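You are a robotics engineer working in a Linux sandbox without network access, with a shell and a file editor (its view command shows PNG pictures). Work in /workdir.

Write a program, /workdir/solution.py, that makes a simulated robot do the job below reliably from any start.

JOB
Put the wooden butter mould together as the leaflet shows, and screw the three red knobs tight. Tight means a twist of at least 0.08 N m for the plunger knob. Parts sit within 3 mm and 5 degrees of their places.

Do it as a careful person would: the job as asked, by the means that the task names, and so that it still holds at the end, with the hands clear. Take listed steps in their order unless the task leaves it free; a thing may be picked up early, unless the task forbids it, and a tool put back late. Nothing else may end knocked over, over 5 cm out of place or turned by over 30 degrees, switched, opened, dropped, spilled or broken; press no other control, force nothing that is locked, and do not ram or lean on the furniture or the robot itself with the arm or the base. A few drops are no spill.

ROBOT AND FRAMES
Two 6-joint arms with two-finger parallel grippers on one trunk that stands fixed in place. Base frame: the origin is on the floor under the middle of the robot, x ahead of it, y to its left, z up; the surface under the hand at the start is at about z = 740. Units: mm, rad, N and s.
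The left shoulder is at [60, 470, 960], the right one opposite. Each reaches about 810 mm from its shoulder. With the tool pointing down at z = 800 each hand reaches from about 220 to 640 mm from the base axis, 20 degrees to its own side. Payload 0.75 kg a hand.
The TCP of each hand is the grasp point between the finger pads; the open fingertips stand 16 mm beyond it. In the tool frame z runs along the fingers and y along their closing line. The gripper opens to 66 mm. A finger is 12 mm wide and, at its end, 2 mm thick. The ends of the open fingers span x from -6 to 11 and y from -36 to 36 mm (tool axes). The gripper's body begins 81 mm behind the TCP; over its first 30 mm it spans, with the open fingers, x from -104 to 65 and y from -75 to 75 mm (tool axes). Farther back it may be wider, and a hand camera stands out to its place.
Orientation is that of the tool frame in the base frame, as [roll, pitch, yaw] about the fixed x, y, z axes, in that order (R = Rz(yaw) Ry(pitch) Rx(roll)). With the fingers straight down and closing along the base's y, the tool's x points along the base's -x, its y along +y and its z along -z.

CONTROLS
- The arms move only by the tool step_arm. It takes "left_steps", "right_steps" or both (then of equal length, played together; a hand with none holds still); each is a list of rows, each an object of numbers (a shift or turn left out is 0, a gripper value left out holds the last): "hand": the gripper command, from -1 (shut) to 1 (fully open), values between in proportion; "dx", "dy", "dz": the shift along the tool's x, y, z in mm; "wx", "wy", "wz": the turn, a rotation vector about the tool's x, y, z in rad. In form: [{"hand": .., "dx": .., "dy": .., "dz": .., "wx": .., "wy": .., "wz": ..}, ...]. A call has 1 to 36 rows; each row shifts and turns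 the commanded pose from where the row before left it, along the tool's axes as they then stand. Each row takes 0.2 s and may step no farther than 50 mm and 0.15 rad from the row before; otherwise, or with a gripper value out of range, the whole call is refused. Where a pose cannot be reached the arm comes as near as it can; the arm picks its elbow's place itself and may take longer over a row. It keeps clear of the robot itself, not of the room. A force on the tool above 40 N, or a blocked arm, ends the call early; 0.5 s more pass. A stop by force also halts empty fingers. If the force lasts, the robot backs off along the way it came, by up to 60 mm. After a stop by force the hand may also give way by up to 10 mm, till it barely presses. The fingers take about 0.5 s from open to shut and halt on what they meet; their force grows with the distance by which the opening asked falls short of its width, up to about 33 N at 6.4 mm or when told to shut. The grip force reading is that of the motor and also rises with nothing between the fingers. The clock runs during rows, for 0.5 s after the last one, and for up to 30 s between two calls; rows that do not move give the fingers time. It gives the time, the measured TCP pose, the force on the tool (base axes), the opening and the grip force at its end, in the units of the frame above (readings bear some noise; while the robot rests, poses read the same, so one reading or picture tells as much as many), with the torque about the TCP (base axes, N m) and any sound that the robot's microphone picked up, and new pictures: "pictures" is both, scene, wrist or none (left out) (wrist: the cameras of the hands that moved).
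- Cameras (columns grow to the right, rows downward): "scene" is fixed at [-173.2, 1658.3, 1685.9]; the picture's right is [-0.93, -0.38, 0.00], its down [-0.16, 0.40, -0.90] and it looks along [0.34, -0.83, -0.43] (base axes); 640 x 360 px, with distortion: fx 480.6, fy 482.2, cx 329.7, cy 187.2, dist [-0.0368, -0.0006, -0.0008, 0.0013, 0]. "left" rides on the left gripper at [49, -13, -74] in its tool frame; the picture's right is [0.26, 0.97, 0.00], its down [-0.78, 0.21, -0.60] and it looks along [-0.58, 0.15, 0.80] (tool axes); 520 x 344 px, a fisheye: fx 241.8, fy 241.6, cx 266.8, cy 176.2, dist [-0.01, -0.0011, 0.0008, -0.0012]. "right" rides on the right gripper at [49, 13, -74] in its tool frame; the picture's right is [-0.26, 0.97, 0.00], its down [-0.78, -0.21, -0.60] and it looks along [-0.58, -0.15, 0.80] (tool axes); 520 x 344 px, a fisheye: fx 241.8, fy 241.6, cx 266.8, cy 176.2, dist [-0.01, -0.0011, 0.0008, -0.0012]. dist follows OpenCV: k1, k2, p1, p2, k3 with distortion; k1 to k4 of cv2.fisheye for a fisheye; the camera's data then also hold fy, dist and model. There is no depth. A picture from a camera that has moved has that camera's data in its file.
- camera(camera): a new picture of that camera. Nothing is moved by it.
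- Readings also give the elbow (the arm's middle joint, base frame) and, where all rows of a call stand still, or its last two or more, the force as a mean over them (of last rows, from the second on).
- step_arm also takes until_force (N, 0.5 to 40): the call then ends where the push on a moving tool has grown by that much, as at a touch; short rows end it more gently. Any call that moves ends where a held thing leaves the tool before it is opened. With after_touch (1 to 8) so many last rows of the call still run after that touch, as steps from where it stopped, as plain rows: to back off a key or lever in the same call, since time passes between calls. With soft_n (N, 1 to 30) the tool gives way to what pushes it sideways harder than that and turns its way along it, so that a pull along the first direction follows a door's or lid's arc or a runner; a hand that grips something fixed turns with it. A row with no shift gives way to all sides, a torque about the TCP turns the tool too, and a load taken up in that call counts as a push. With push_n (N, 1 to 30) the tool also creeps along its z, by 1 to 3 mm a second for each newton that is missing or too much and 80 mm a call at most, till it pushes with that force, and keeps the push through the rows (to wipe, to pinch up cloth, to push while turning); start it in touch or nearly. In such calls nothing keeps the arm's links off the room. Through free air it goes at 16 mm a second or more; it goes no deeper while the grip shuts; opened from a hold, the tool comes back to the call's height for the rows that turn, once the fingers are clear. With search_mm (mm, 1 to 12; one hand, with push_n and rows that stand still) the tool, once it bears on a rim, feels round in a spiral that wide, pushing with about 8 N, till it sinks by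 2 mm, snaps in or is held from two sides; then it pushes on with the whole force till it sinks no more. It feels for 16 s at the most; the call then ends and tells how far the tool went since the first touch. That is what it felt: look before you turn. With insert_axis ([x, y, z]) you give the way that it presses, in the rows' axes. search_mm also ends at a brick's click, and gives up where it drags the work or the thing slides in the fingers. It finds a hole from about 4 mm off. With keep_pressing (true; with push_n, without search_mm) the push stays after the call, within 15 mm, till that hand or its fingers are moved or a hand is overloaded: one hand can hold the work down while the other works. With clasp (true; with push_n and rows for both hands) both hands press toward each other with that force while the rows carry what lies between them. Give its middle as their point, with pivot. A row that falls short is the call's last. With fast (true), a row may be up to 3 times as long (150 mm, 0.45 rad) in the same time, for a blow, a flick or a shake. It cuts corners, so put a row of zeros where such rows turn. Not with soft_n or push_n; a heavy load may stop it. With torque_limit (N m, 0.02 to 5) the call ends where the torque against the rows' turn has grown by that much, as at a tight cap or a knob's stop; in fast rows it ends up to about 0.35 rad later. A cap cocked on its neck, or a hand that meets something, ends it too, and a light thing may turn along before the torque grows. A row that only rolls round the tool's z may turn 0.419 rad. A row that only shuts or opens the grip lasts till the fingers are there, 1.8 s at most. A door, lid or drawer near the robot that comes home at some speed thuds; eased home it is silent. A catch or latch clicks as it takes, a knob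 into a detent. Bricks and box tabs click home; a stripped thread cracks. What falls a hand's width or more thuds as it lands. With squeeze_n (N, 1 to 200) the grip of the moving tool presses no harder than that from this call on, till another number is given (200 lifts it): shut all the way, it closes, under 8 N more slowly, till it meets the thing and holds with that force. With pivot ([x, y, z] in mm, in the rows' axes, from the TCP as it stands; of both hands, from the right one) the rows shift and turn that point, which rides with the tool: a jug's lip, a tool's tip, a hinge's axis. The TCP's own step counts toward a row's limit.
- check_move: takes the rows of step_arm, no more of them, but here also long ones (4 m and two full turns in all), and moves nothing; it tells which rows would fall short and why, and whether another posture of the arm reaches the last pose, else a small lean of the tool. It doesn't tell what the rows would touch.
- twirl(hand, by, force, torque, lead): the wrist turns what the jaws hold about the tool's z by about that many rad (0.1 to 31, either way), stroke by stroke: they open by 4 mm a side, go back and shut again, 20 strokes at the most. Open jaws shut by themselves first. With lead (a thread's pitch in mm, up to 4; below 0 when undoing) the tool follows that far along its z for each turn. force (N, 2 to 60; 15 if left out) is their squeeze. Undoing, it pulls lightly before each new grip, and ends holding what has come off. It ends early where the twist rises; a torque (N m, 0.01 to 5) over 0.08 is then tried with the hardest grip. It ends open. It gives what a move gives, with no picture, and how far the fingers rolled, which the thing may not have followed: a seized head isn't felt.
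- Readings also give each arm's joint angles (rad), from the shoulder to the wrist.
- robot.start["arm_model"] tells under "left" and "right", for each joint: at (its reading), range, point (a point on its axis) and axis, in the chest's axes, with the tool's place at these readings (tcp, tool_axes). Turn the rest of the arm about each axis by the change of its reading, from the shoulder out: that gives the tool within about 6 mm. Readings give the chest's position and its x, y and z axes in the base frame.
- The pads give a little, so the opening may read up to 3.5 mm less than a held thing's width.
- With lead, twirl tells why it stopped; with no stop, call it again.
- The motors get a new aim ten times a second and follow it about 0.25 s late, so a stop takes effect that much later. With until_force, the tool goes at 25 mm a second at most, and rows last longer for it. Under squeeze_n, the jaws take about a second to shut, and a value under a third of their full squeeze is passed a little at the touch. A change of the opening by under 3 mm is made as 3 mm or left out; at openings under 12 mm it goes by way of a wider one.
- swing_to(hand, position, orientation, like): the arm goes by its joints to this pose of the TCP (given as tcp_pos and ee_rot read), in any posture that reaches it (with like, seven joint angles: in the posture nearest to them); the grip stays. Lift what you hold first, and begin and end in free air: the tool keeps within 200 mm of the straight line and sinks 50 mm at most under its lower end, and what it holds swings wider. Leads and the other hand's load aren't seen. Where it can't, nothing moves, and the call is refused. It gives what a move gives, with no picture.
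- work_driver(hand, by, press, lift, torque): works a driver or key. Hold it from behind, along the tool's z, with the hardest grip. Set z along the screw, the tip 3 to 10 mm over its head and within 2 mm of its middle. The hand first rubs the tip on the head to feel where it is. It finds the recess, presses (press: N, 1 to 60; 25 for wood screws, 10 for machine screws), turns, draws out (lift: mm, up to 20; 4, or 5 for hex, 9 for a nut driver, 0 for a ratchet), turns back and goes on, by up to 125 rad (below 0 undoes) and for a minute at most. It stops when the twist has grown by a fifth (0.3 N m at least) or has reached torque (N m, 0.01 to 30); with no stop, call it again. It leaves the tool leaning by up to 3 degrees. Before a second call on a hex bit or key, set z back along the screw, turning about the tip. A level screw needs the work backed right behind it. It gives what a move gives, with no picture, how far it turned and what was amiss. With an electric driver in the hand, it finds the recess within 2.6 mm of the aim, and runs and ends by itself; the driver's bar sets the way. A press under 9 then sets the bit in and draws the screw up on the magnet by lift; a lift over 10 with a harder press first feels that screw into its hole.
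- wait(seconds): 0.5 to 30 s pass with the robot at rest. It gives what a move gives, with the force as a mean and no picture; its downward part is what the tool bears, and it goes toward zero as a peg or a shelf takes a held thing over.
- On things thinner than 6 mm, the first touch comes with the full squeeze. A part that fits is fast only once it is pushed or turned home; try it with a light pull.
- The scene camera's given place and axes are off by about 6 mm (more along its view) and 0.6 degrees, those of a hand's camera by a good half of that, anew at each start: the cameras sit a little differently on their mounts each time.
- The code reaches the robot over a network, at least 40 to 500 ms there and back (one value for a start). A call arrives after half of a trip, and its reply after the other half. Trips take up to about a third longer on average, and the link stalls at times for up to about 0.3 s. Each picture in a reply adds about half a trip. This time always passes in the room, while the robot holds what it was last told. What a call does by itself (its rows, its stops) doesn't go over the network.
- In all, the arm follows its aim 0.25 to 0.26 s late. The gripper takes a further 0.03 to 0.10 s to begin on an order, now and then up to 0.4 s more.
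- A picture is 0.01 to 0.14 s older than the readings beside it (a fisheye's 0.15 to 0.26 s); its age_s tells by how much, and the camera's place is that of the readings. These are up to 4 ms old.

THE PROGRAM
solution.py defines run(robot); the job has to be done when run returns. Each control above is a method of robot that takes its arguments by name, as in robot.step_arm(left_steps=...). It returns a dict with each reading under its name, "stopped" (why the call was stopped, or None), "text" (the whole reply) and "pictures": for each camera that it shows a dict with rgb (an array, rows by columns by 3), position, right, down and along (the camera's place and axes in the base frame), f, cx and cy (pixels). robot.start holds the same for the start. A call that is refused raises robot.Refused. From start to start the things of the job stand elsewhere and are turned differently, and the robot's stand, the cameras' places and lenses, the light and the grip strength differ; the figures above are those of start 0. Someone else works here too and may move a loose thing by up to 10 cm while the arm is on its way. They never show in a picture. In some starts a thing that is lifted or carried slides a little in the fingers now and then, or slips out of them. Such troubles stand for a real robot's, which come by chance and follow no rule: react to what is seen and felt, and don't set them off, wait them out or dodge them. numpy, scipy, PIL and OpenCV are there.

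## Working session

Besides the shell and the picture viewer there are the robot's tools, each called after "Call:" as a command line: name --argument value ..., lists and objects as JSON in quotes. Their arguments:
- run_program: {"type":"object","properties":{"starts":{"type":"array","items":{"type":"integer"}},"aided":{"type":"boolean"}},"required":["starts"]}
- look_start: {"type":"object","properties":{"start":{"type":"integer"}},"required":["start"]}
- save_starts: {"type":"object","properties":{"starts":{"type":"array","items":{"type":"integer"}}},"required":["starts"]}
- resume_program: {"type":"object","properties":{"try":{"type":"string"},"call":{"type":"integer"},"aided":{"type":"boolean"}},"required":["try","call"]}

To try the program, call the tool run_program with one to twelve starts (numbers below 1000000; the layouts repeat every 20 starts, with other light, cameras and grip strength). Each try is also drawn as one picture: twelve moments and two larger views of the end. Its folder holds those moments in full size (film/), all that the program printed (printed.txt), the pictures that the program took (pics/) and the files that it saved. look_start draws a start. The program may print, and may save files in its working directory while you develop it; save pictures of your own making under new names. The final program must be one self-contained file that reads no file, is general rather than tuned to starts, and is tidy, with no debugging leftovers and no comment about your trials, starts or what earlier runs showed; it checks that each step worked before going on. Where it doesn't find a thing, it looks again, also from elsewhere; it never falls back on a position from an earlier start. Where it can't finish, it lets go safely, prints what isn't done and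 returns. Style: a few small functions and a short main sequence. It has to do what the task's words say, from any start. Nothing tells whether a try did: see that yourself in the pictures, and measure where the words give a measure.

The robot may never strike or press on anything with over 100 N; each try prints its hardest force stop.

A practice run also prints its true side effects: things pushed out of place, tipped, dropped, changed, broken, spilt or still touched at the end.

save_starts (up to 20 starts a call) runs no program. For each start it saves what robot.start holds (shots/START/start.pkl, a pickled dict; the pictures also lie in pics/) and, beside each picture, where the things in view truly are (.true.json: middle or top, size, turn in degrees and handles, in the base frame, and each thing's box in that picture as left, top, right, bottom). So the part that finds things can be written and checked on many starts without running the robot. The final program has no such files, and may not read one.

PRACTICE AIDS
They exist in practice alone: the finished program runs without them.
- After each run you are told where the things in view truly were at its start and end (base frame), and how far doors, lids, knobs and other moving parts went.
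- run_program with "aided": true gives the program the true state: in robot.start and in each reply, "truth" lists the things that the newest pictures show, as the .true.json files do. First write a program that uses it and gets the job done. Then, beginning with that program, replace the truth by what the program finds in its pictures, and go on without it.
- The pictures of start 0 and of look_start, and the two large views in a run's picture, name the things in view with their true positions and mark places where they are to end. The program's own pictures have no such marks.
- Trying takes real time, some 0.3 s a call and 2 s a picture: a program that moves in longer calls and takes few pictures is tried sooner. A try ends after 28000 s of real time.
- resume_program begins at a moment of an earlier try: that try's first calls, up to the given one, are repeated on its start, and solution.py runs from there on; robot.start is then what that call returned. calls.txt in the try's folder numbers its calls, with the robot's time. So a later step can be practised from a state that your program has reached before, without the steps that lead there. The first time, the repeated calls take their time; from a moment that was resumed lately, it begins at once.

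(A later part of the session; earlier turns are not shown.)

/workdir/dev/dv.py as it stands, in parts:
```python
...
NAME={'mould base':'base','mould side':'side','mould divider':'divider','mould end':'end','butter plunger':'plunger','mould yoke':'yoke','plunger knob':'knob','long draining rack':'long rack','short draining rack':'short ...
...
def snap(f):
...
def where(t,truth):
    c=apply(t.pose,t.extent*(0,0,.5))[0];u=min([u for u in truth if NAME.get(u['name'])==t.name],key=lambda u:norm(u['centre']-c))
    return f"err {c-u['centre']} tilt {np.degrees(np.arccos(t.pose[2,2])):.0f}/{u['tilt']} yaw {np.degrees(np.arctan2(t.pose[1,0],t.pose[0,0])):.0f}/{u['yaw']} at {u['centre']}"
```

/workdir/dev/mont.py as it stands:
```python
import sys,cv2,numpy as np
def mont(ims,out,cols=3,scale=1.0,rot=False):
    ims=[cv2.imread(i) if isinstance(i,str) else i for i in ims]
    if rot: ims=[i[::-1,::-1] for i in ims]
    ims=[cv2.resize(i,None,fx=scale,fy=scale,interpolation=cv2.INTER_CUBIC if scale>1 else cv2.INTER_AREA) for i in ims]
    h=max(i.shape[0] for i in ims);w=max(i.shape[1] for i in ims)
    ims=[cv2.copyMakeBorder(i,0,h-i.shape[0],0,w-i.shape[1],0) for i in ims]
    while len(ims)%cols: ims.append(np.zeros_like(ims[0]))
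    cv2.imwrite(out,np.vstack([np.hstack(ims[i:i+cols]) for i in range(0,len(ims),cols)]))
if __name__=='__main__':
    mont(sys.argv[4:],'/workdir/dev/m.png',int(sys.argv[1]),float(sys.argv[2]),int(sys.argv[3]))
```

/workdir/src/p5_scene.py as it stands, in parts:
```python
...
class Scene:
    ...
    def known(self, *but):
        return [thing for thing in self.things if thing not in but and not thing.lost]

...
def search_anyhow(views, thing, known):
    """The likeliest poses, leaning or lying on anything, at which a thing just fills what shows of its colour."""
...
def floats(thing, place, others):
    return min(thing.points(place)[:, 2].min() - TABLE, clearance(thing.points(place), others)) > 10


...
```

View /workdir/dev/m.png

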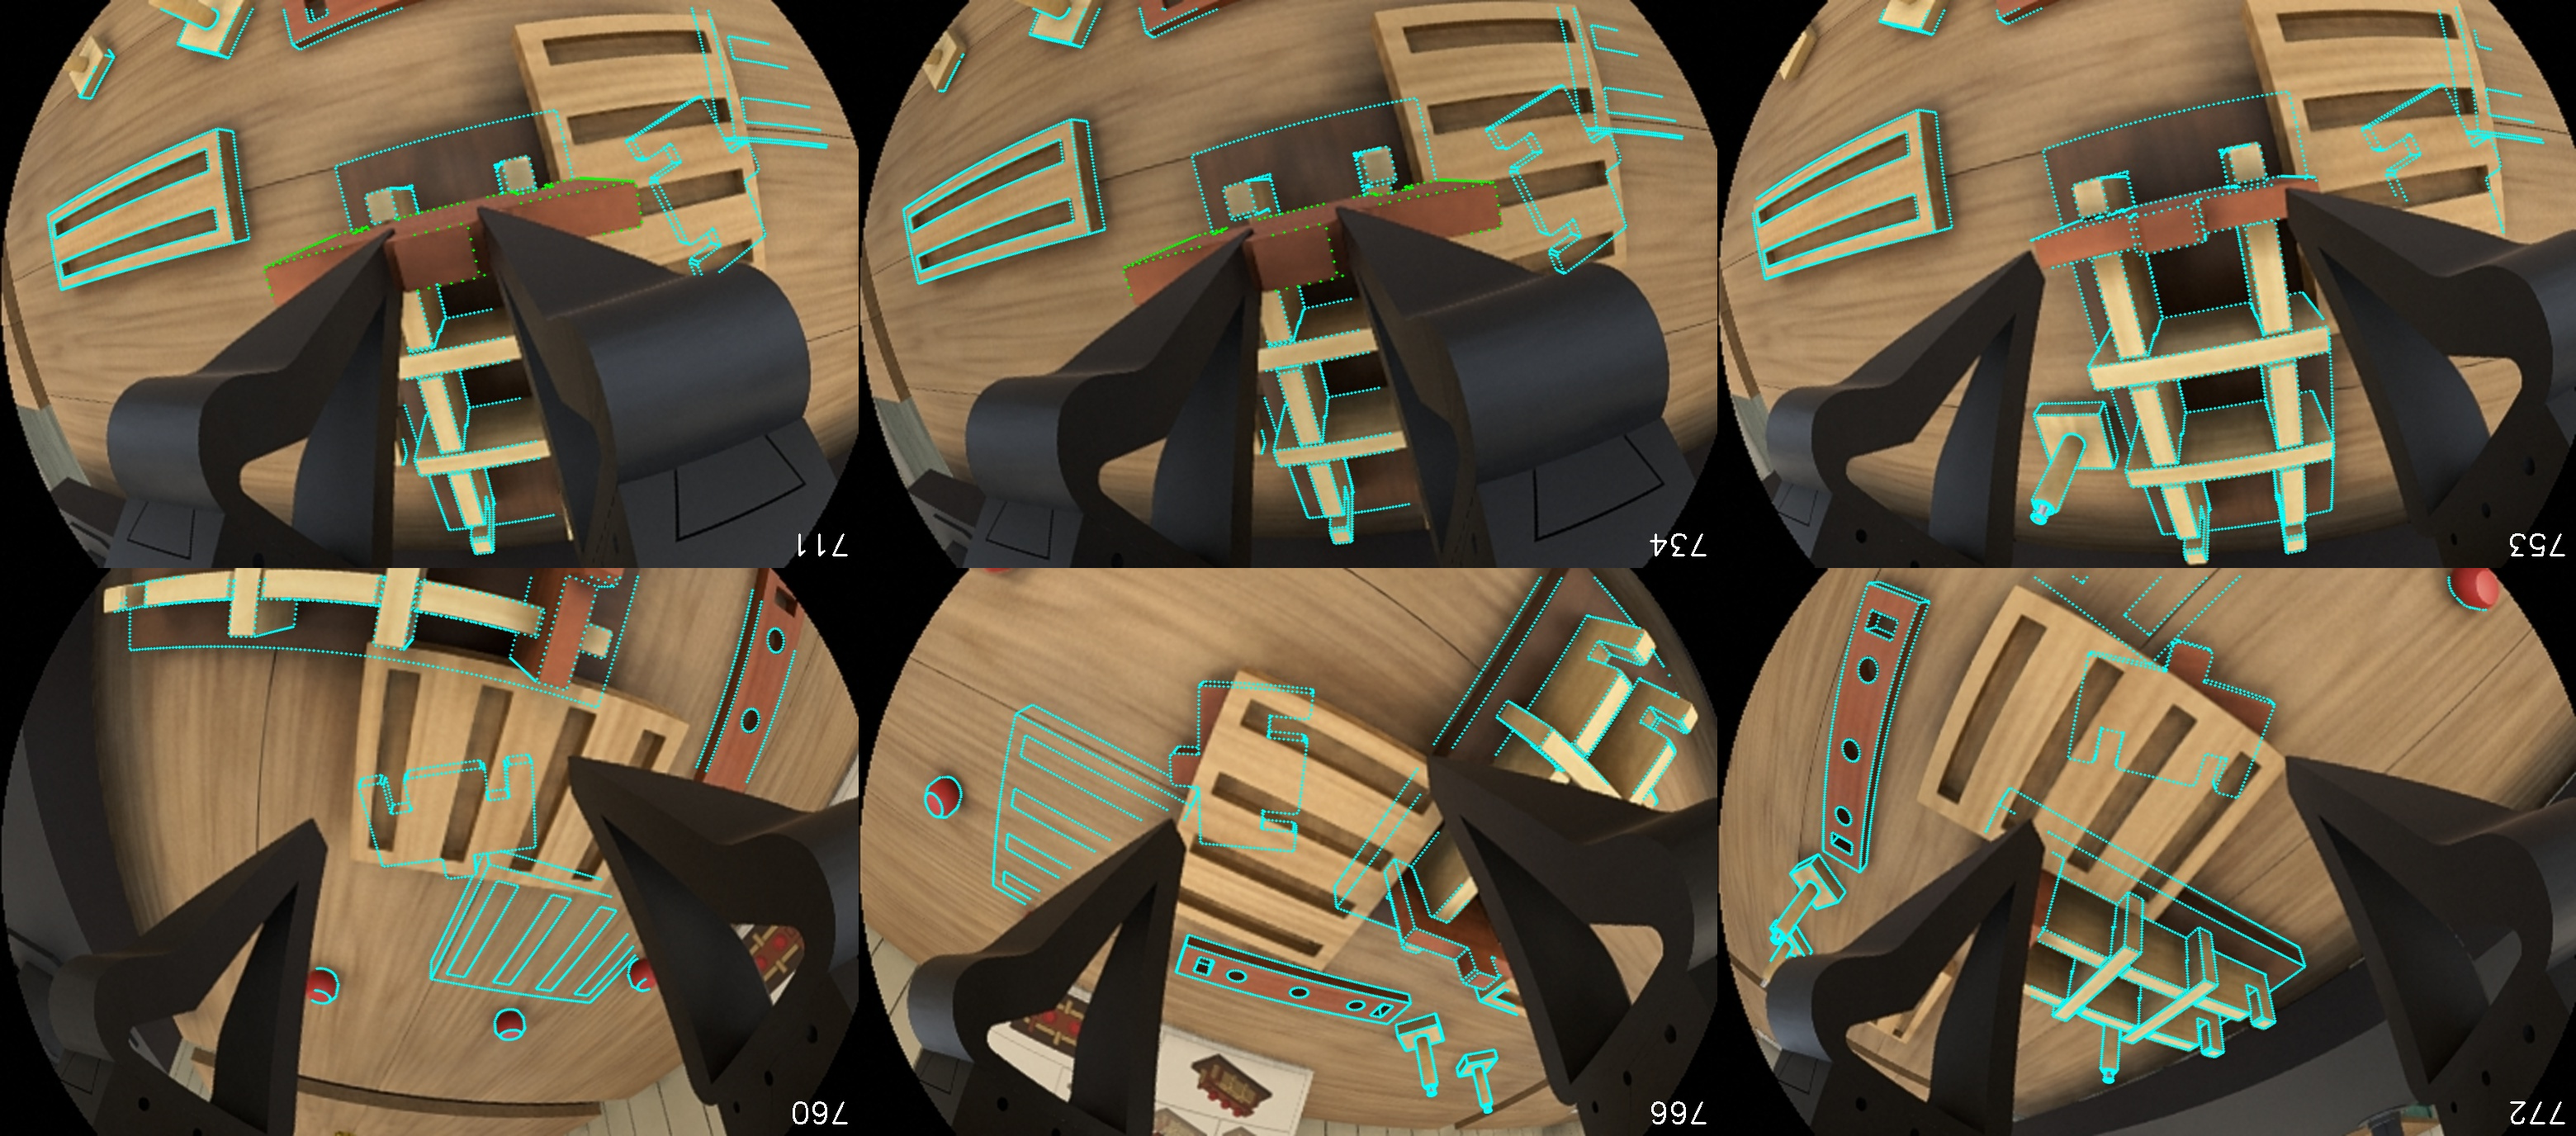

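```bash
cd /workdir/dev; python3 mont.py 3 1 1 ../runs/030_start911/ov_0{646,652,675,681,688,694}.jpg; awk '{n=substr($1,2)+0} n>=700&&n<=712' ../runs/030_start911/calls.txt | cut -c1-260; cat ../src/p3_arm.py
```

```text
# ---------------------------------------------------------------------------------------------
# The arms

UPPER_ARM, ELBOW_SET = np.hypot(300, 59.55), np.arctan2(59.55, 300)
FOREARM, HAND, STRETCH, SHOULDER_END = 300.0, 199.85, 597.0, 1.215
STICKY = np.array([False, True, True, False, False, False])


def forward(joints):
    """The tool's pose, from the shoulder."""
    upper = turn(Z, joints[0]) @ turn(Y, joints[1])
    fore = upper @ turn(Y, joints[2])
    tool = fore @ turn(Z, joints[3]) @ turn(Y, joints[4]) @ turn(Z, joints[5])
    return pose((upper @ turn(Y, ELBOW_SET) * UPPER_ARM + fore * FOREARM + tool * HAND) @ Z, tool)


def inverse(tool):
    """The joint angles for tool poses given from the shoulder."""
    x, y, z = (tool[..., :3, 3] - tool[..., :3, 2] * HAND).T
    cosine = (x * x + y * y + z * z - UPPER_ARM ** 2 - FOREARM ** 2) / (2 * UPPER_ARM * FOREARM)
    bend, swing = np.arccos(np.clip(cosine, -1, 1)), np.arctan2(y, x)
    pitch = np.arctan2(np.hypot(x, y), z) - np.arctan2(FOREARM * np.sin(bend), UPPER_ARM + FOREARM * np.cos(bend))
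    wrist = turn(Y, -pitch - bend) @ turn(Z, -swing) @ tool[..., :3, :3]
    return np.stack([swing, pitch - ELBOW_SET, bend + ELBOW_SET, np.arctan2(wrist[..., 1, 2], wrist[..., 0, 2]),
                     np.arccos(np.clip(wrist[..., 2, 2], -1, 1)), np.arctan2(wrist[..., 2, 1], -wrist[..., 2, 0])], -1)


def lead_for(joints, heading):
    """What the joints have to be told beyond their goal to overcome weight and friction."""
    load = (np.sin(joints[1] + ELBOW_SET) + np.sin(joints[1] + joints[2])) / 2
    return (heading * (2, 10 + 12 * load, 9, 2, 3, 5) - (0, 25 * load, 6, 0, 0, 0)) / 1000


def tool_at(x, y, z, yaw=0.0, lean_x=0.0, lean_y=0.0):
    """A tool pointing down, turned by yaw and then leant about a level axis."""
    return pose((x, y, z), turn((lean_x, lean_y, 0)) @ turn(Z, yaw) @ turn(Y, np.pi))


class Arm:
    """One arm with its gripper and camera. Its poses are true ones, not the motors' readings."""

    # The errors: of the shoulder's pose, of each joint, of the camera's mount, and passing play.
    SPREAD = np.r_[3, 3, 6, [0.008] * 3, [0.025] * 6, [3.5] * 3, [0.005] * 3, [0.4] * 3, [0.0025] * 3]

    def __init__(self, robot, name, side):
        self.robot, self.name, self.side = robot, name, side
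        self.shoulder = at(60, 470 * side, 960)
        self.errors = np.zeros(len(self.SPREAD))
        self.note(robot.start)
        self.lose_aim()
        picture = robot.start["pictures"][name]
        axes = Rotation.from_matrix(np.transpose([picture[key] for key in ("right", "down", "along")]))
        self.mount = inv(self.reading) @ pose(picture["position"], axes.as_matrix())

    def note(self, reply):
        self.angles = list(map(float, reply[self.name + "_joint angles"]))
        self.joints = np.delete(self.angles, 2) * (-self.side, 1, 1, -self.side, 1, -self.side)
        self.reading = self.shoulder @ forward(self.joints)
        self.opening = reply[self.name + "_opening"]
        self.bearing, self.twist = reply[self.name + "_ft_force"][2], reply[self.name + "_ft_torque"][2]
        return reply

    def correct(self, step):
        self.errors = self.errors + step

    def tool_for(self, joints, errors):
        return moved(moved(self.shoulder, errors[:6]) @ forward(joints + errors[6:12]), errors[18:])

    def camera_for(self, joints, errors):
        return self.tool_for(joints, errors) @ moved(self.mount, errors[12:18])

    def joints_for(self, tool):
        shoulder = moved(self.shoulder, self.errors[:6])
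        return inverse(inv(shoulder) @ moved(tool, -self.errors[18:])) - self.errors[6:12]

    @property
    def tool(self):
        return self.tool_for(self.joints, self.errors)

    def wrist(self, tool):
        return tool[..., :3, 3] - tool[..., :3, 2] * HAND - self.shoulder[:3, 3] - self.errors[:3]

    def line_to(self, place):
        """The direction from the shoulder to a place."""
        x, y = place[:2, 3] - self.shoulder[:2, 3]
        return np.arctan2(y, x)

    def leeway(self, tools):
        """How far the poses keep off the joints' limits and a straight elbow or wrist: 0 is barely, 1 is amply."""
        _, shoulder, elbow, twist, bend, roll = self.joints_for(tools).T
        return np.min([(STRETCH + 0.1 - norm(self.wrist(tools), axis=-1)) / 6, (SHOULDER_END - shoulder) / 0.03,
                       (2.67 - elbow) / 0.02, (1.9 - abs(twist)) / 0.2, (bend - 0.12) / 0.18, (2.1 - bend) / 0.1,
                       (2.98 - abs(roll)) / 0.25], 0)

    def stance(self, tool):
        """The arguments of tool_at for this pose, with the yaw that the wrist's roll allows."""
        lean = unit(np.cross(-Z, tool[:3, 2])) * tilt(tool)
        ahead, wrist = -turn(-lean) @ tool[:3, 0], self.wrist(tool)
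        yaw = np.unwrap([np.arctan2(wrist[1], wrist[0]), np.arctan2(ahead[1], ahead[0])])[1]
        return np.r_[tool[:3, 3], yaw, lean[:2]]

    def drawn_in(self, tool):
        """The pose, brought toward the shoulder as far as the arm's length asks."""
        x, y, z = self.wrist(tool)
        excess = max(0, 1 - np.sqrt(STRETCH ** 2 - z * z) / np.hypot(x, y))
        return at(-x * excess, -y * excess) @ tool

    def can_lift(self, tool):
        return self.leeway(self.drawn_in(at(z=110) @ tool)) > 0

    def path(self, corners, stride=32):
        """Poses one row apart, from the first corner through the others."""
        stances, poses = [self.stance(corner) for corner in corners], []
        for start, end in zip(stances, stances[1:]):
            change = end - start
            count = int(max(norm(change[:3]) / stride, (abs(change[3]) + norm(change[4:])) / 0.11)) + 1
            poses += [self.drawn_in(tool_at(*(start + change * (i + 1) / count))) for i in range(count)]
        return np.array(poses)

    def call(self, control, **arguments):
        try:
            return self.note(getattr(self.robot, control)(**arguments))
        except self.robot.Refused as refusal:
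            self.lose_aim()
            raise Mishap(f"the {self.name} arm refused a move") from refusal

    def lose_aim(self):
        self.aim, self.heading = self.reading, np.zeros(6)

    def send(self, rows, **options):
        for first in range(0, len(rows), 36):
            reply = self.call("step_arm", **{self.name + "_steps": rows[first:first + 36]}, **options)
            if reason := reply["stopped"] or "out of reach" in reply["text"] and "out of reach":
                self.lose_aim()
                if "torque grew" not in reason:
                    raise Mishap(f"the {self.name} arm stopped ({reason})")
        return reply

    def drive(self, aims, stride=48):
        """Give the joints these aims, one after the other."""
        rows = []
        for joints in aims:
            joints[1] = min(joints[1], SHOULDER_END)
            step = gap(self.aim, self.shoulder @ forward(joints))
            count = int(max(norm(step[:3]) / stride, norm(step[3:]) / 0.145)) + 1
            for _ in range(count):
                own = (step / count).reshape(2, 3) @ self.aim[:3, :3]
                rows.append(dict(zip(("dx", "dy", "dz", "wx", "wy", "wz"), own.ravel().tolist())))
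                self.aim = moved(self.aim, step / count)
        self.send(rows)

    def follow(self, poses):
        """Go through the poses, taking up the shoulder's friction wherever it has to turn back."""
        postures, aims = [self.joints, *self.joints_for(poses)], []
        for last, joints in zip(postures, postures[1:]):
            before = self.heading
            self.heading = np.where(abs(joints - last) > 0.002, np.sign(joints - last), before)
            if self.heading[1] != before[1]:
                aims.append(last + lead_for(last, self.heading))
            aims.append(joints + lead_for(joints, self.heading))
        self.drive(aims)

    def creep(self, tip, step, way):
        """Move a frame on the tool by a short step. Shoulder and elbow only turn as they would along the way."""
        heading = np.sign(self.joints_for(at(*way) @ self.tool) - self.joints)
        kept = inverse(inv(self.shoulder) @ self.aim) - self.joints
        lead = np.where(STICKY & (heading != self.heading), lead_for(self.joints, heading), kept)
        nudged = np.array([self.tool_for(self.joints + nudge, self.errors) for nudge in 1e-6 * np.eye(6)])
        weights = np.diag([1, 1, 1, 60, 60, 60.0])
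        weights[:3, :3] -= 0.6 * np.outer(way, way)
        bounds = [np.where(STICKY & (heading == -sign), 0, sign) for sign in (-1, 1)]
        change = lsq_linear(weights @ gap(self.tool @ tip, nudged @ tip).T / 1e-6, weights @ step, bounds, "bvls").x
        self.heading = heading
        self.drive([self.joints + lead + change], stride=9)

    def rise(self, height):
        self.follow(self.path([self.tool, at(z=height) @ self.tool], 14))

    def relax(self, keep=0.0):
        """Stop pressing on whatever the tool touches, or keep only this share of the push."""
        self.heading = np.zeros(6)
        easy = self.joints + lead_for(self.joints, self.heading)
        self.drive([easy + keep * (inverse(inv(self.shoulder) @ self.aim) - easy)])

    def renew_aim(self):
        """In free air, give the motors a known aim; stops and long runs of rows leave it uncertain."""
        self.aim = self.shoulder @ forward(self.joints + lead_for(self.joints, self.heading))
        angles = Rotation.from_matrix(self.aim[:3, :3]).as_euler("xyz")
        with suppress(Mishap):
            self.call("swing_to", hand=self.name, position=self.aim[:3, 3].tolist(), orientation=angles.tolist(),
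                      like=self.angles)

    def open_to(self, opening):
        self.send([{"hand": opening / 33 - 1}, {"dz": 0.0}])

    def shut_on(self, width, squeeze=200):
        """Shut the fingers. Tells whether they met a thing of this width."""
        self.send([{"hand": -1.0}, {"dz": 0.0}], squeeze_n=squeeze)
        return -4.5 < self.opening - width < 2.5

    def roll(self, angle, **options):
        """Roll the wrist to this angle. Tells whether a rising twist stopped it."""
        change = angle - self.joints[5]
        count = int(abs(change) / 0.3) + 1
        self.aim = self.aim @ at(yaw=change)
        return bool(self.send([{"wz": float(change / count)}] * count, **options)["stopped"])

    def mean_twist(self, count):
        """The torque about the vertical, as the mean of so many readings."""
        return np.mean([self.send([{"dz": 0.0}])[self.name + "_ft_torque"][2] for _ in range(count)])

    def picture(self):
        return self.send([{"dz": 0.0}], pictures="wrist")["pictures"][self.name]
```

View /workdir/dev/m.png

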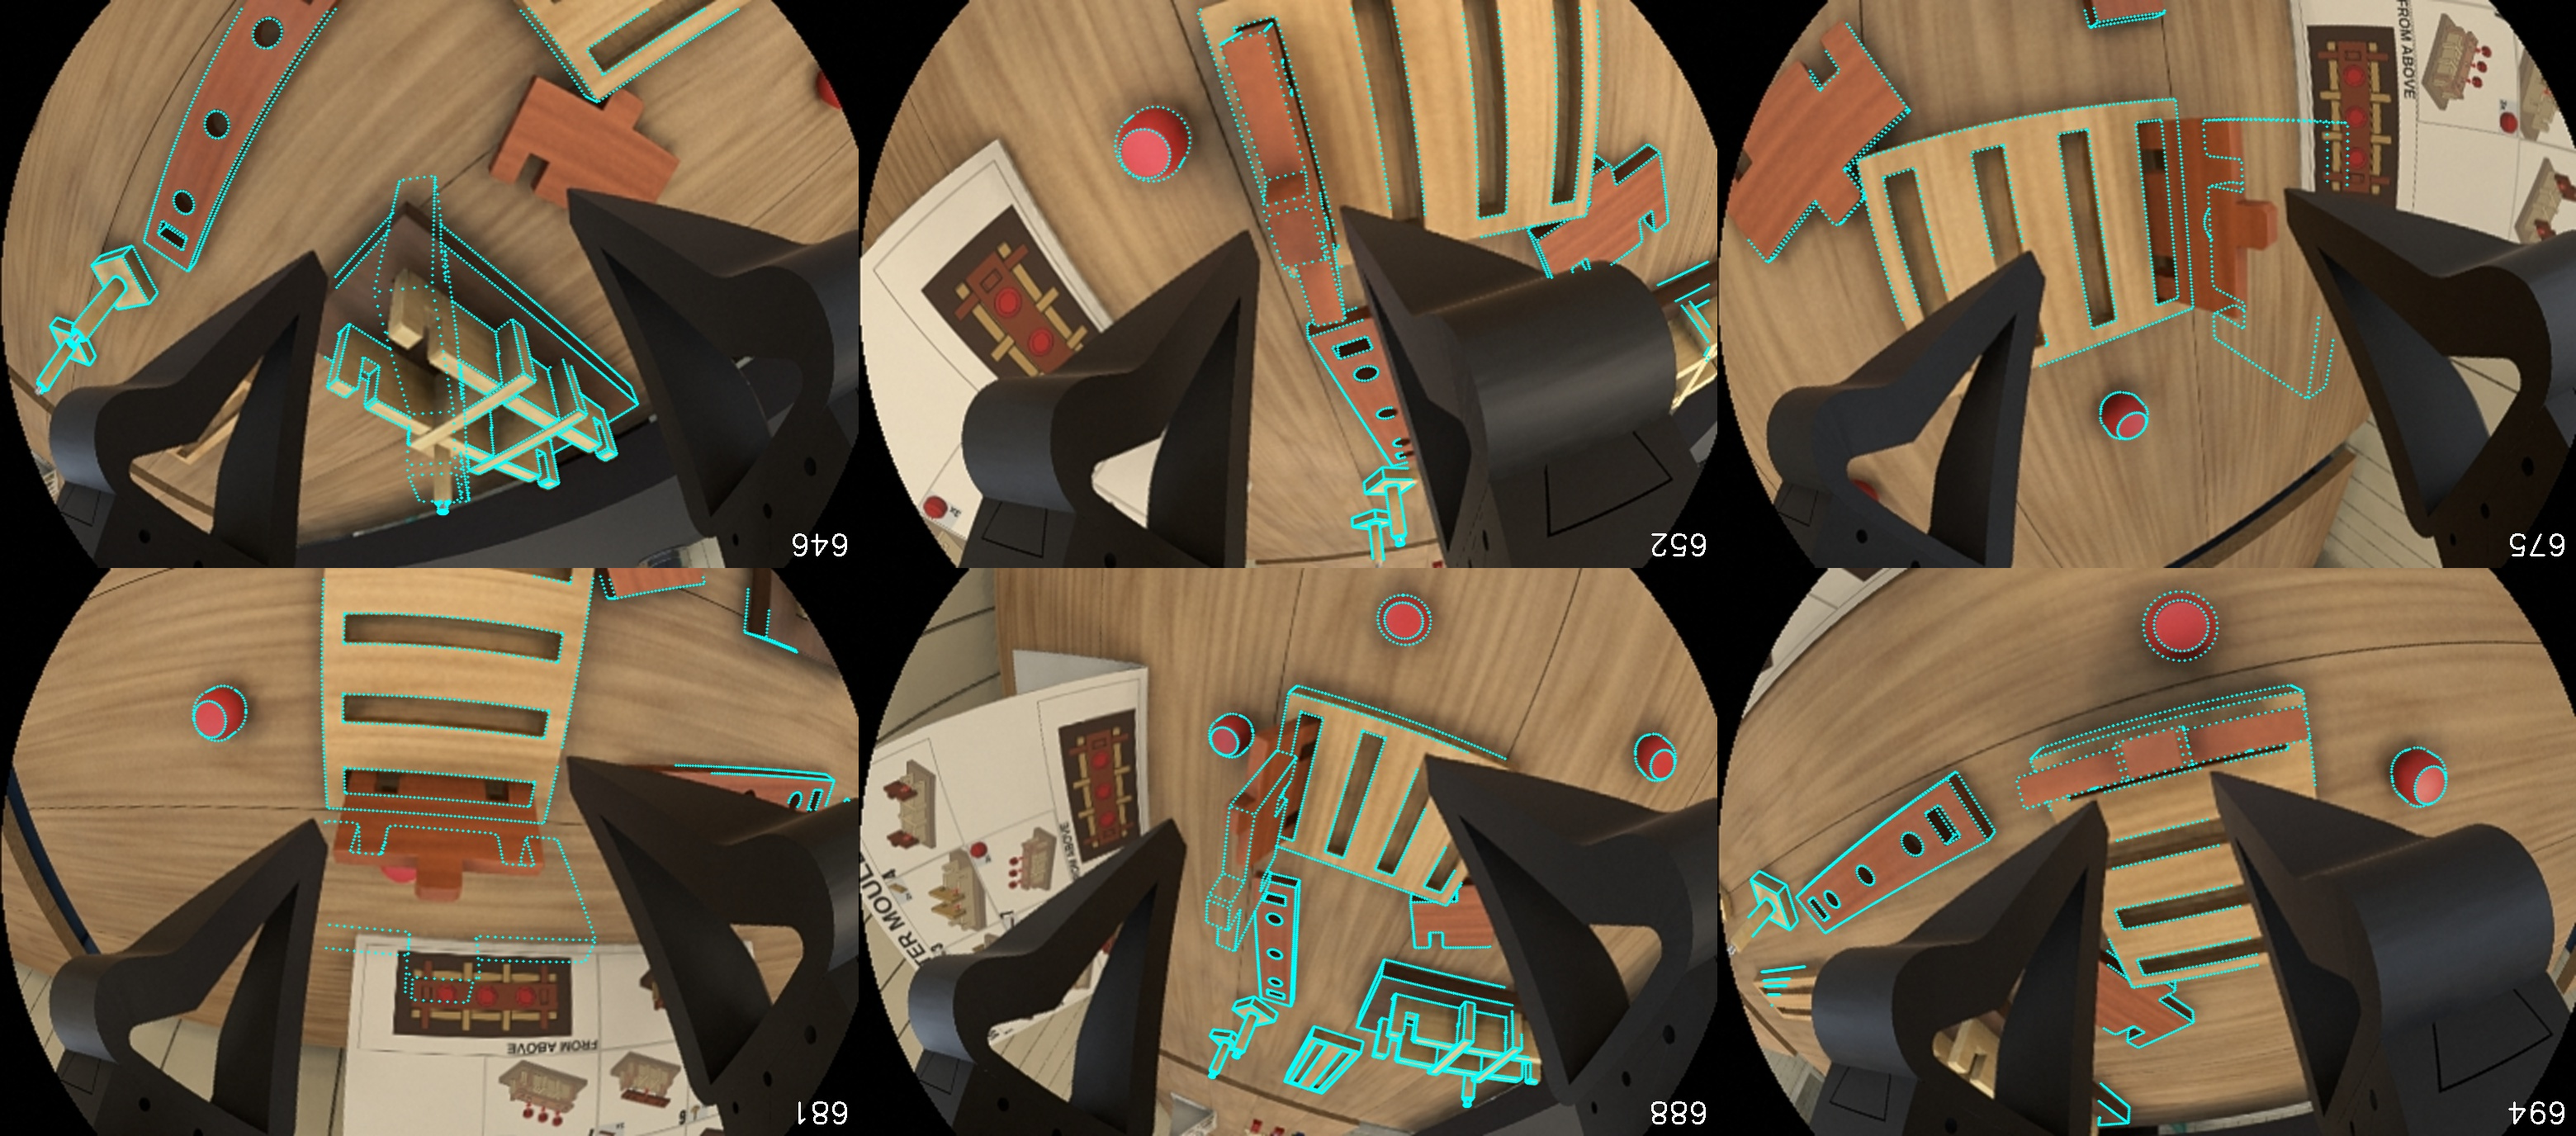

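```bash
cd /workdir/dev; awk '{n=substr($1,2)+0} n>=440&&n<=760' ../runs/030_start903/trace.txt | grep -v '  l \[' | grep -v ' m ' | grep -v ' look ' | cut -c1-170 | head -60;  python3 mont.py 3 1 1 $(ls ../runs/030_start903/ov_07[0-4]*.jpg | tail -6)
```

```text
[449 t730] identify divider
[449 t730]   identified True
[449 t730]   located divider [409.47 -89.54 746.1   62.87 -78.18 -78.7 ]
[449 t730] advance divider
[449 t730] take ('divider', 'right', array([520.51, -85.47, 748.  ]), 'tilt', 10, 'goal', array([285.55, -64.55, 763.  ]))
[469 t767]   eased -2.9 in 14 Fz 1.7 [ 0.49  0.09 -2.95 -0.46  0.3   0.09]
[470 t768]   took 10.9 [-0.52  0.   -2.89  0.   -0.37  0.  ]
[473 t773] PRINT Trying again: FORCED DROP 93.
[473 t773] release divider
[476 t777] locate divider
[498 t816] identify divider
[498 t816]   identified True
[498 t816]   located divider [512.86 -89.06 764.18 -68.5   52.91 -62.  ]
[498 t816] locate end
[520 t862] identify end
[520 t862]   identified True
[520 t862]   located end [561.63 -75.02 750.35  13.03  16.93 103.12]
[520 t862] advance divider
[520 t862] take ('divider', 'right', array([409.42, -89.11, 746.08]), 'tilt', 0, 'goal', array([ 470., -390.,  746.]))
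[535 t914]   eased -0.9 in 9 Fz 2.6 [-0.25 -1.53 -0.89  0.23 -0.29 -0.03]
[536 t915]   took 48.0 [ 0.09  0.   -0.88  0.    0.24 -0.  ]
[548 t932]   BLOCKED 3.2 in 6 Fz 6.1 [ 2.08  0.57  3.25 -0.42  0.66 -0.28]
[548 t932] release divider
[551 t936] locate divider
[569 t962] identify divider
[569 t962]   identified True
[569 t962]   located divider [ 471.48 -389.77  746.     29.35 -110.92 -110.26]
[569 t962] advance divider
[569 t962] take ('divider', 'right', array([ 471.48, -389.77,  746.  ]), 'tilt', 30, 'goal', array([ 500., -390.,  793.]))
[585 t1001]   eased 0.0 in 10 Fz 1.8 [-0.43 -0.27  0.33 -0.55  0.77  0.1 ]
[586 t1003]   took 48.0 [-0.61 -0.    0.02  0.   -0.94  0.  ]
[596 t1019]   eased 1.6 in 4 Fz 6.5 [-0.41  1.32  1.55  0.26  0.2   0.26]
[596 t1019] release divider
[599 t1024] locate divider
[618 t1057] identify divider
[618 t1057]   identified True
[618 t1057]   located divider [ 501.17 -389.81  792.92 -110.25   29.7   110.44]
[618 t1057] advance divider
[618 t1057] take ('divider', 'right', array([ 501.17, -389.81,  792.92]), 'tilt', 40, 'goal', array([ 500., -390.,  740.]))
[637 t1096]   eased 0.2 in 13 Fz 3.4 [ 0.12  0.23  0.21 -0.25  1.34 -0.47]
[638 t1097]   took 10.9 [ 0.12  0.    0.18  0.   -1.04 -0.  ]
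[649 t1116]   eased 2.1 in 5 Fz 5.7 [ 0.64 -0.23  2.05 -0.4  -0.58 -0.16]
[649 t1116] release divider
[652 t1121] advance divider
[652 t1121] take ('divider', 'right', array([ 500.64, -390.23,  740.  ]), 'tilt', 0, 'goal', array([285.57, -64.48, 763.  ]))
[671 t1148]   eased -0.6 in 12 Fz 2.8 [ 0.08 -0.03 -0.58  0.   -0.7   0.05]
[672 t1150]   took 10.9 [ 0.08  0.   -0.58 -0.    0.61 -0.  ]
[696 t1178]   eased -0.9 in 18 Fz 6.5 [-0.36  0.33 -0.92 -0.17 -0.06  0.24]
[696 t1178] release divider
[700 t1183] advance divider
[700 t1183]   sits divider True [  0.34   0.33  -0.59  -0.13   0.62 180.  ] [ 0.31 -0.21 -0.59 -0.05 -0.4  -0.01]
[700 t1183] advance divider
[700 t1183] take ('end', 'right', array([561.46, -75.23, 750.21]), 'tilt', 25, 'goal', array([470., 120., 740.]))
[717 t1208]   eased -0.9 in 11 Fz 0.3 [ 0.53  0.77 -0.64 -0.47  0.78 -0.37]
[718 t1209]   took 21.1 [ 0.38  0.   -0.86 -0.   -0.87  0.  ]
[721 t1214] PRINT Trying again: FORCED DROP 69.
[721 t1214] release end
[724 t1218] locate end
[742 t1248] identify end
[742 t1248]   identified False
```

View /workdir/dev/m.png

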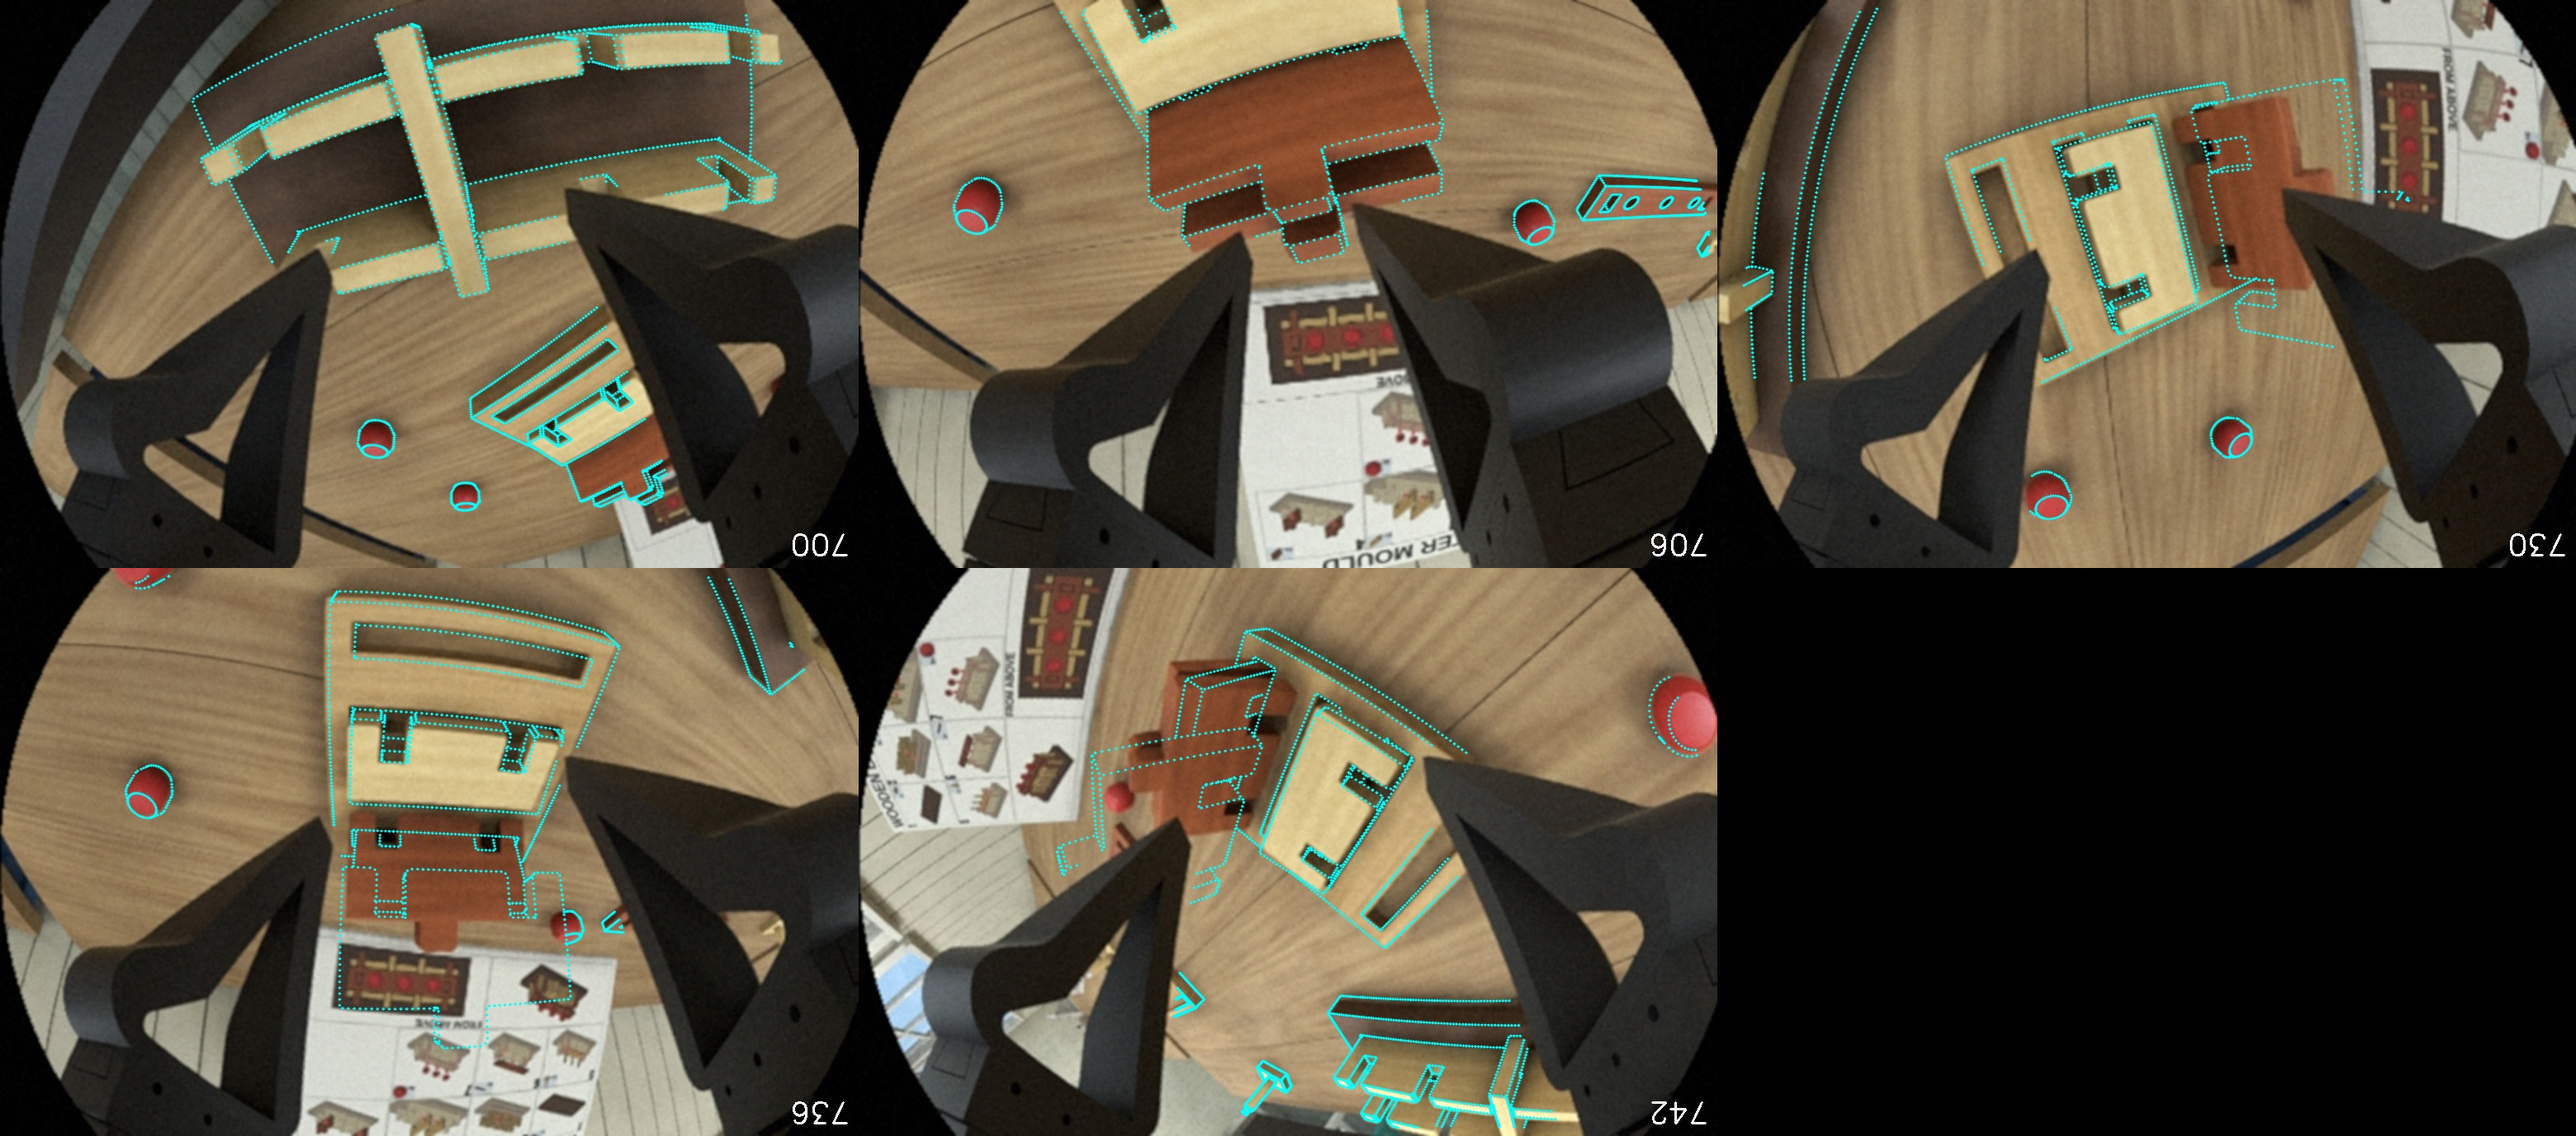

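```bash
cd /workdir/dev; cat > i5.py <<'E'
from dv import *
for f in sys.argv[1:]:
    s,v,t,tr=snap(f);known=s.known(t)
    print(f,len(v),[ (u['centre'],u['tilt']) for u in tr if NAME.get(u['name'])==t.name])
    for label,k in ('masked',known),('open',[o for o in known if o.name!=t.name]):
        t0=time.time()
        for p in search_anyhow(v,t,k)[:8]:
            t.local=p;print(label,floats(t,p,known),where(t,tr))
        print(time.time()-t0)
E
python3 i5.py ../runs/030_start903/snap_0742_id_end.pkl ../runs/030_start903/snap_0868_id_end.pkl 2>&1 | cut -c1-170
```

```text
../runs/030_start903/snap_0742_id_end.pkl 3 [([599.0, -69.0, 798.0], 28), ([615.0, -66.0, 788.0], 19)]
masked False err [212.12  56.3  -22.39] tilt 116/19 yaw 107/-76.0 at [615.0, -66.0, 788.0]
masked False err [224.96  51.69 -16.63] tilt 84/19 yaw -167/-76.0 at [615.0, -66.0, 788.0]
masked True err [176.65  41.12   3.41] tilt 72/19 yaw -66/-76.0 at [615.0, -66.0, 788.0]
masked True err [179.04  37.96  -3.77] tilt 114/19 yaw -62/-76.0 at [615.0, -66.0, 788.0]
masked False err [211.35  38.9  -10.31] tilt 81/19 yaw -24/-76.0 at [615.0, -66.0, 788.0]
masked True err [197.65  34.76  -2.29] tilt 93/19 yaw -5/-76.0 at [615.0, -66.0, 788.0]
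masked False err [199.9   56.94 -15.19] tilt 65/19 yaw 114/-76.0 at [615.0, -66.0, 788.0]
masked True err [203.88  38.56  -6.56] tilt 89/19 yaw -2/-76.0 at [615.0, -66.0, 788.0]
2.7503743171691895
open False err [ 1.66  0.98 -0.65] tilt 23/28 yaw -76/-76.0 at [599.0, -69.0, 798.0]
open False err [-13.07  -0.67  -5.84] tilt 174/19 yaw -70/-76.0 at [615.0, -66.0, 788.0]
open False err [-0.19 13.99 16.55] tilt 91/19 yaw 15/-76.0 at [615.0, -66.0, 788.0]
open False err [-2.99 -9.14 -3.09] tilt 103/28 yaw -102/-76.0 at [599.0, -69.0, 798.0]
open False err [15.86 -2.47 10.15] tilt 95/28 yaw -178/-76.0 at [599.0, -69.0, 798.0]
open False err [12.91 -8.33 11.25] tilt 82/28 yaw -2/-76.0 at [599.0, -69.0, 798.0]
open False err [-12.85   0.49  -7.86] tilt 171/19 yaw 115/-76.0 at [615.0, -66.0, 788.0]
open False err [-4.07 17.81  5.87] tilt 82/19 yaw 60/-76.0 at [615.0, -66.0, 788.0]
2.867124080657959
../runs/030_start903/snap_0868_id_end.pkl 22 [([599.0, -69.0, 798.0], 28), ([615.0, -66.0, 788.0], 19)]
masked True err [180.44  45.25  -4.49] tilt 66/19 yaw 111/-76.0 at [615.0, -66.0, 788.0]
masked True err [193.75  49.17 -11.12] tilt 115/19 yaw -72/-76.0 at [615.0, -66.0, 788.0]
masked True err [165.51  48.13   7.83] tilt 55/19 yaw 97/-76.0 at [615.0, -66.0, 788.0]
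masked True err [178.36  45.02   5.46] tilt 66/19 yaw -85/-76.0 at [615.0, -66.0, 788.0]
masked True err [174.39  45.54   7.68] tilt 114/19 yaw -87/-76.0 at [615.0, -66.0, 788.0]
masked True err [184.92  46.54   3.08] tilt 114/19 yaw 97/-76.0 at [615.0, -66.0, 788.0]
masked False err [204.85  27.87 -13.59] tilt 110/19 yaw 39/-76.0 at [615.0, -66.0, 788.0]
masked False err [202.87  27.12 -11.82] tilt 108/19 yaw 38/-76.0 at [615.0, -66.0, 788.0]
18.438204765319824
open False err [ 4.99  2.77 -1.72] tilt 35/28 yaw -76/-76.0 at [599.0, -69.0, 798.0]
open False err [ 4.81  2.45 -2.2 ] tilt 33/28 yaw -76/-76.0 at [599.0, -69.0, 798.0]
open False err [ 3.89  2.46 -0.78] tilt 31/28 yaw -75/-76.0 at [599.0, -69.0, 798.0]
open False err [ 6.73  3.35 -2.5 ] tilt 36/28 yaw 103/-76.0 at [599.0, -69.0, 798.0]
open False err [-6.34  0.22  4.92] tilt 37/19 yaw 99/-76.0 at [615.0, -66.0, 788.0]
open False err [ -0.76   0.57 -18.88] tilt 136/28 yaw -75/-76.0 at [599.0, -69.0, 798.0]
open False err [ -1.27   0.69 -17.68] tilt 141/28 yaw -77/-76.0 at [599.0, -69.0, 798.0]
open False err [ -2.61  -0.27 -17.21] tilt 146/28 yaw -74/-76.0 at [599.0, -69.0, 798.0]
18.629074096679688
```

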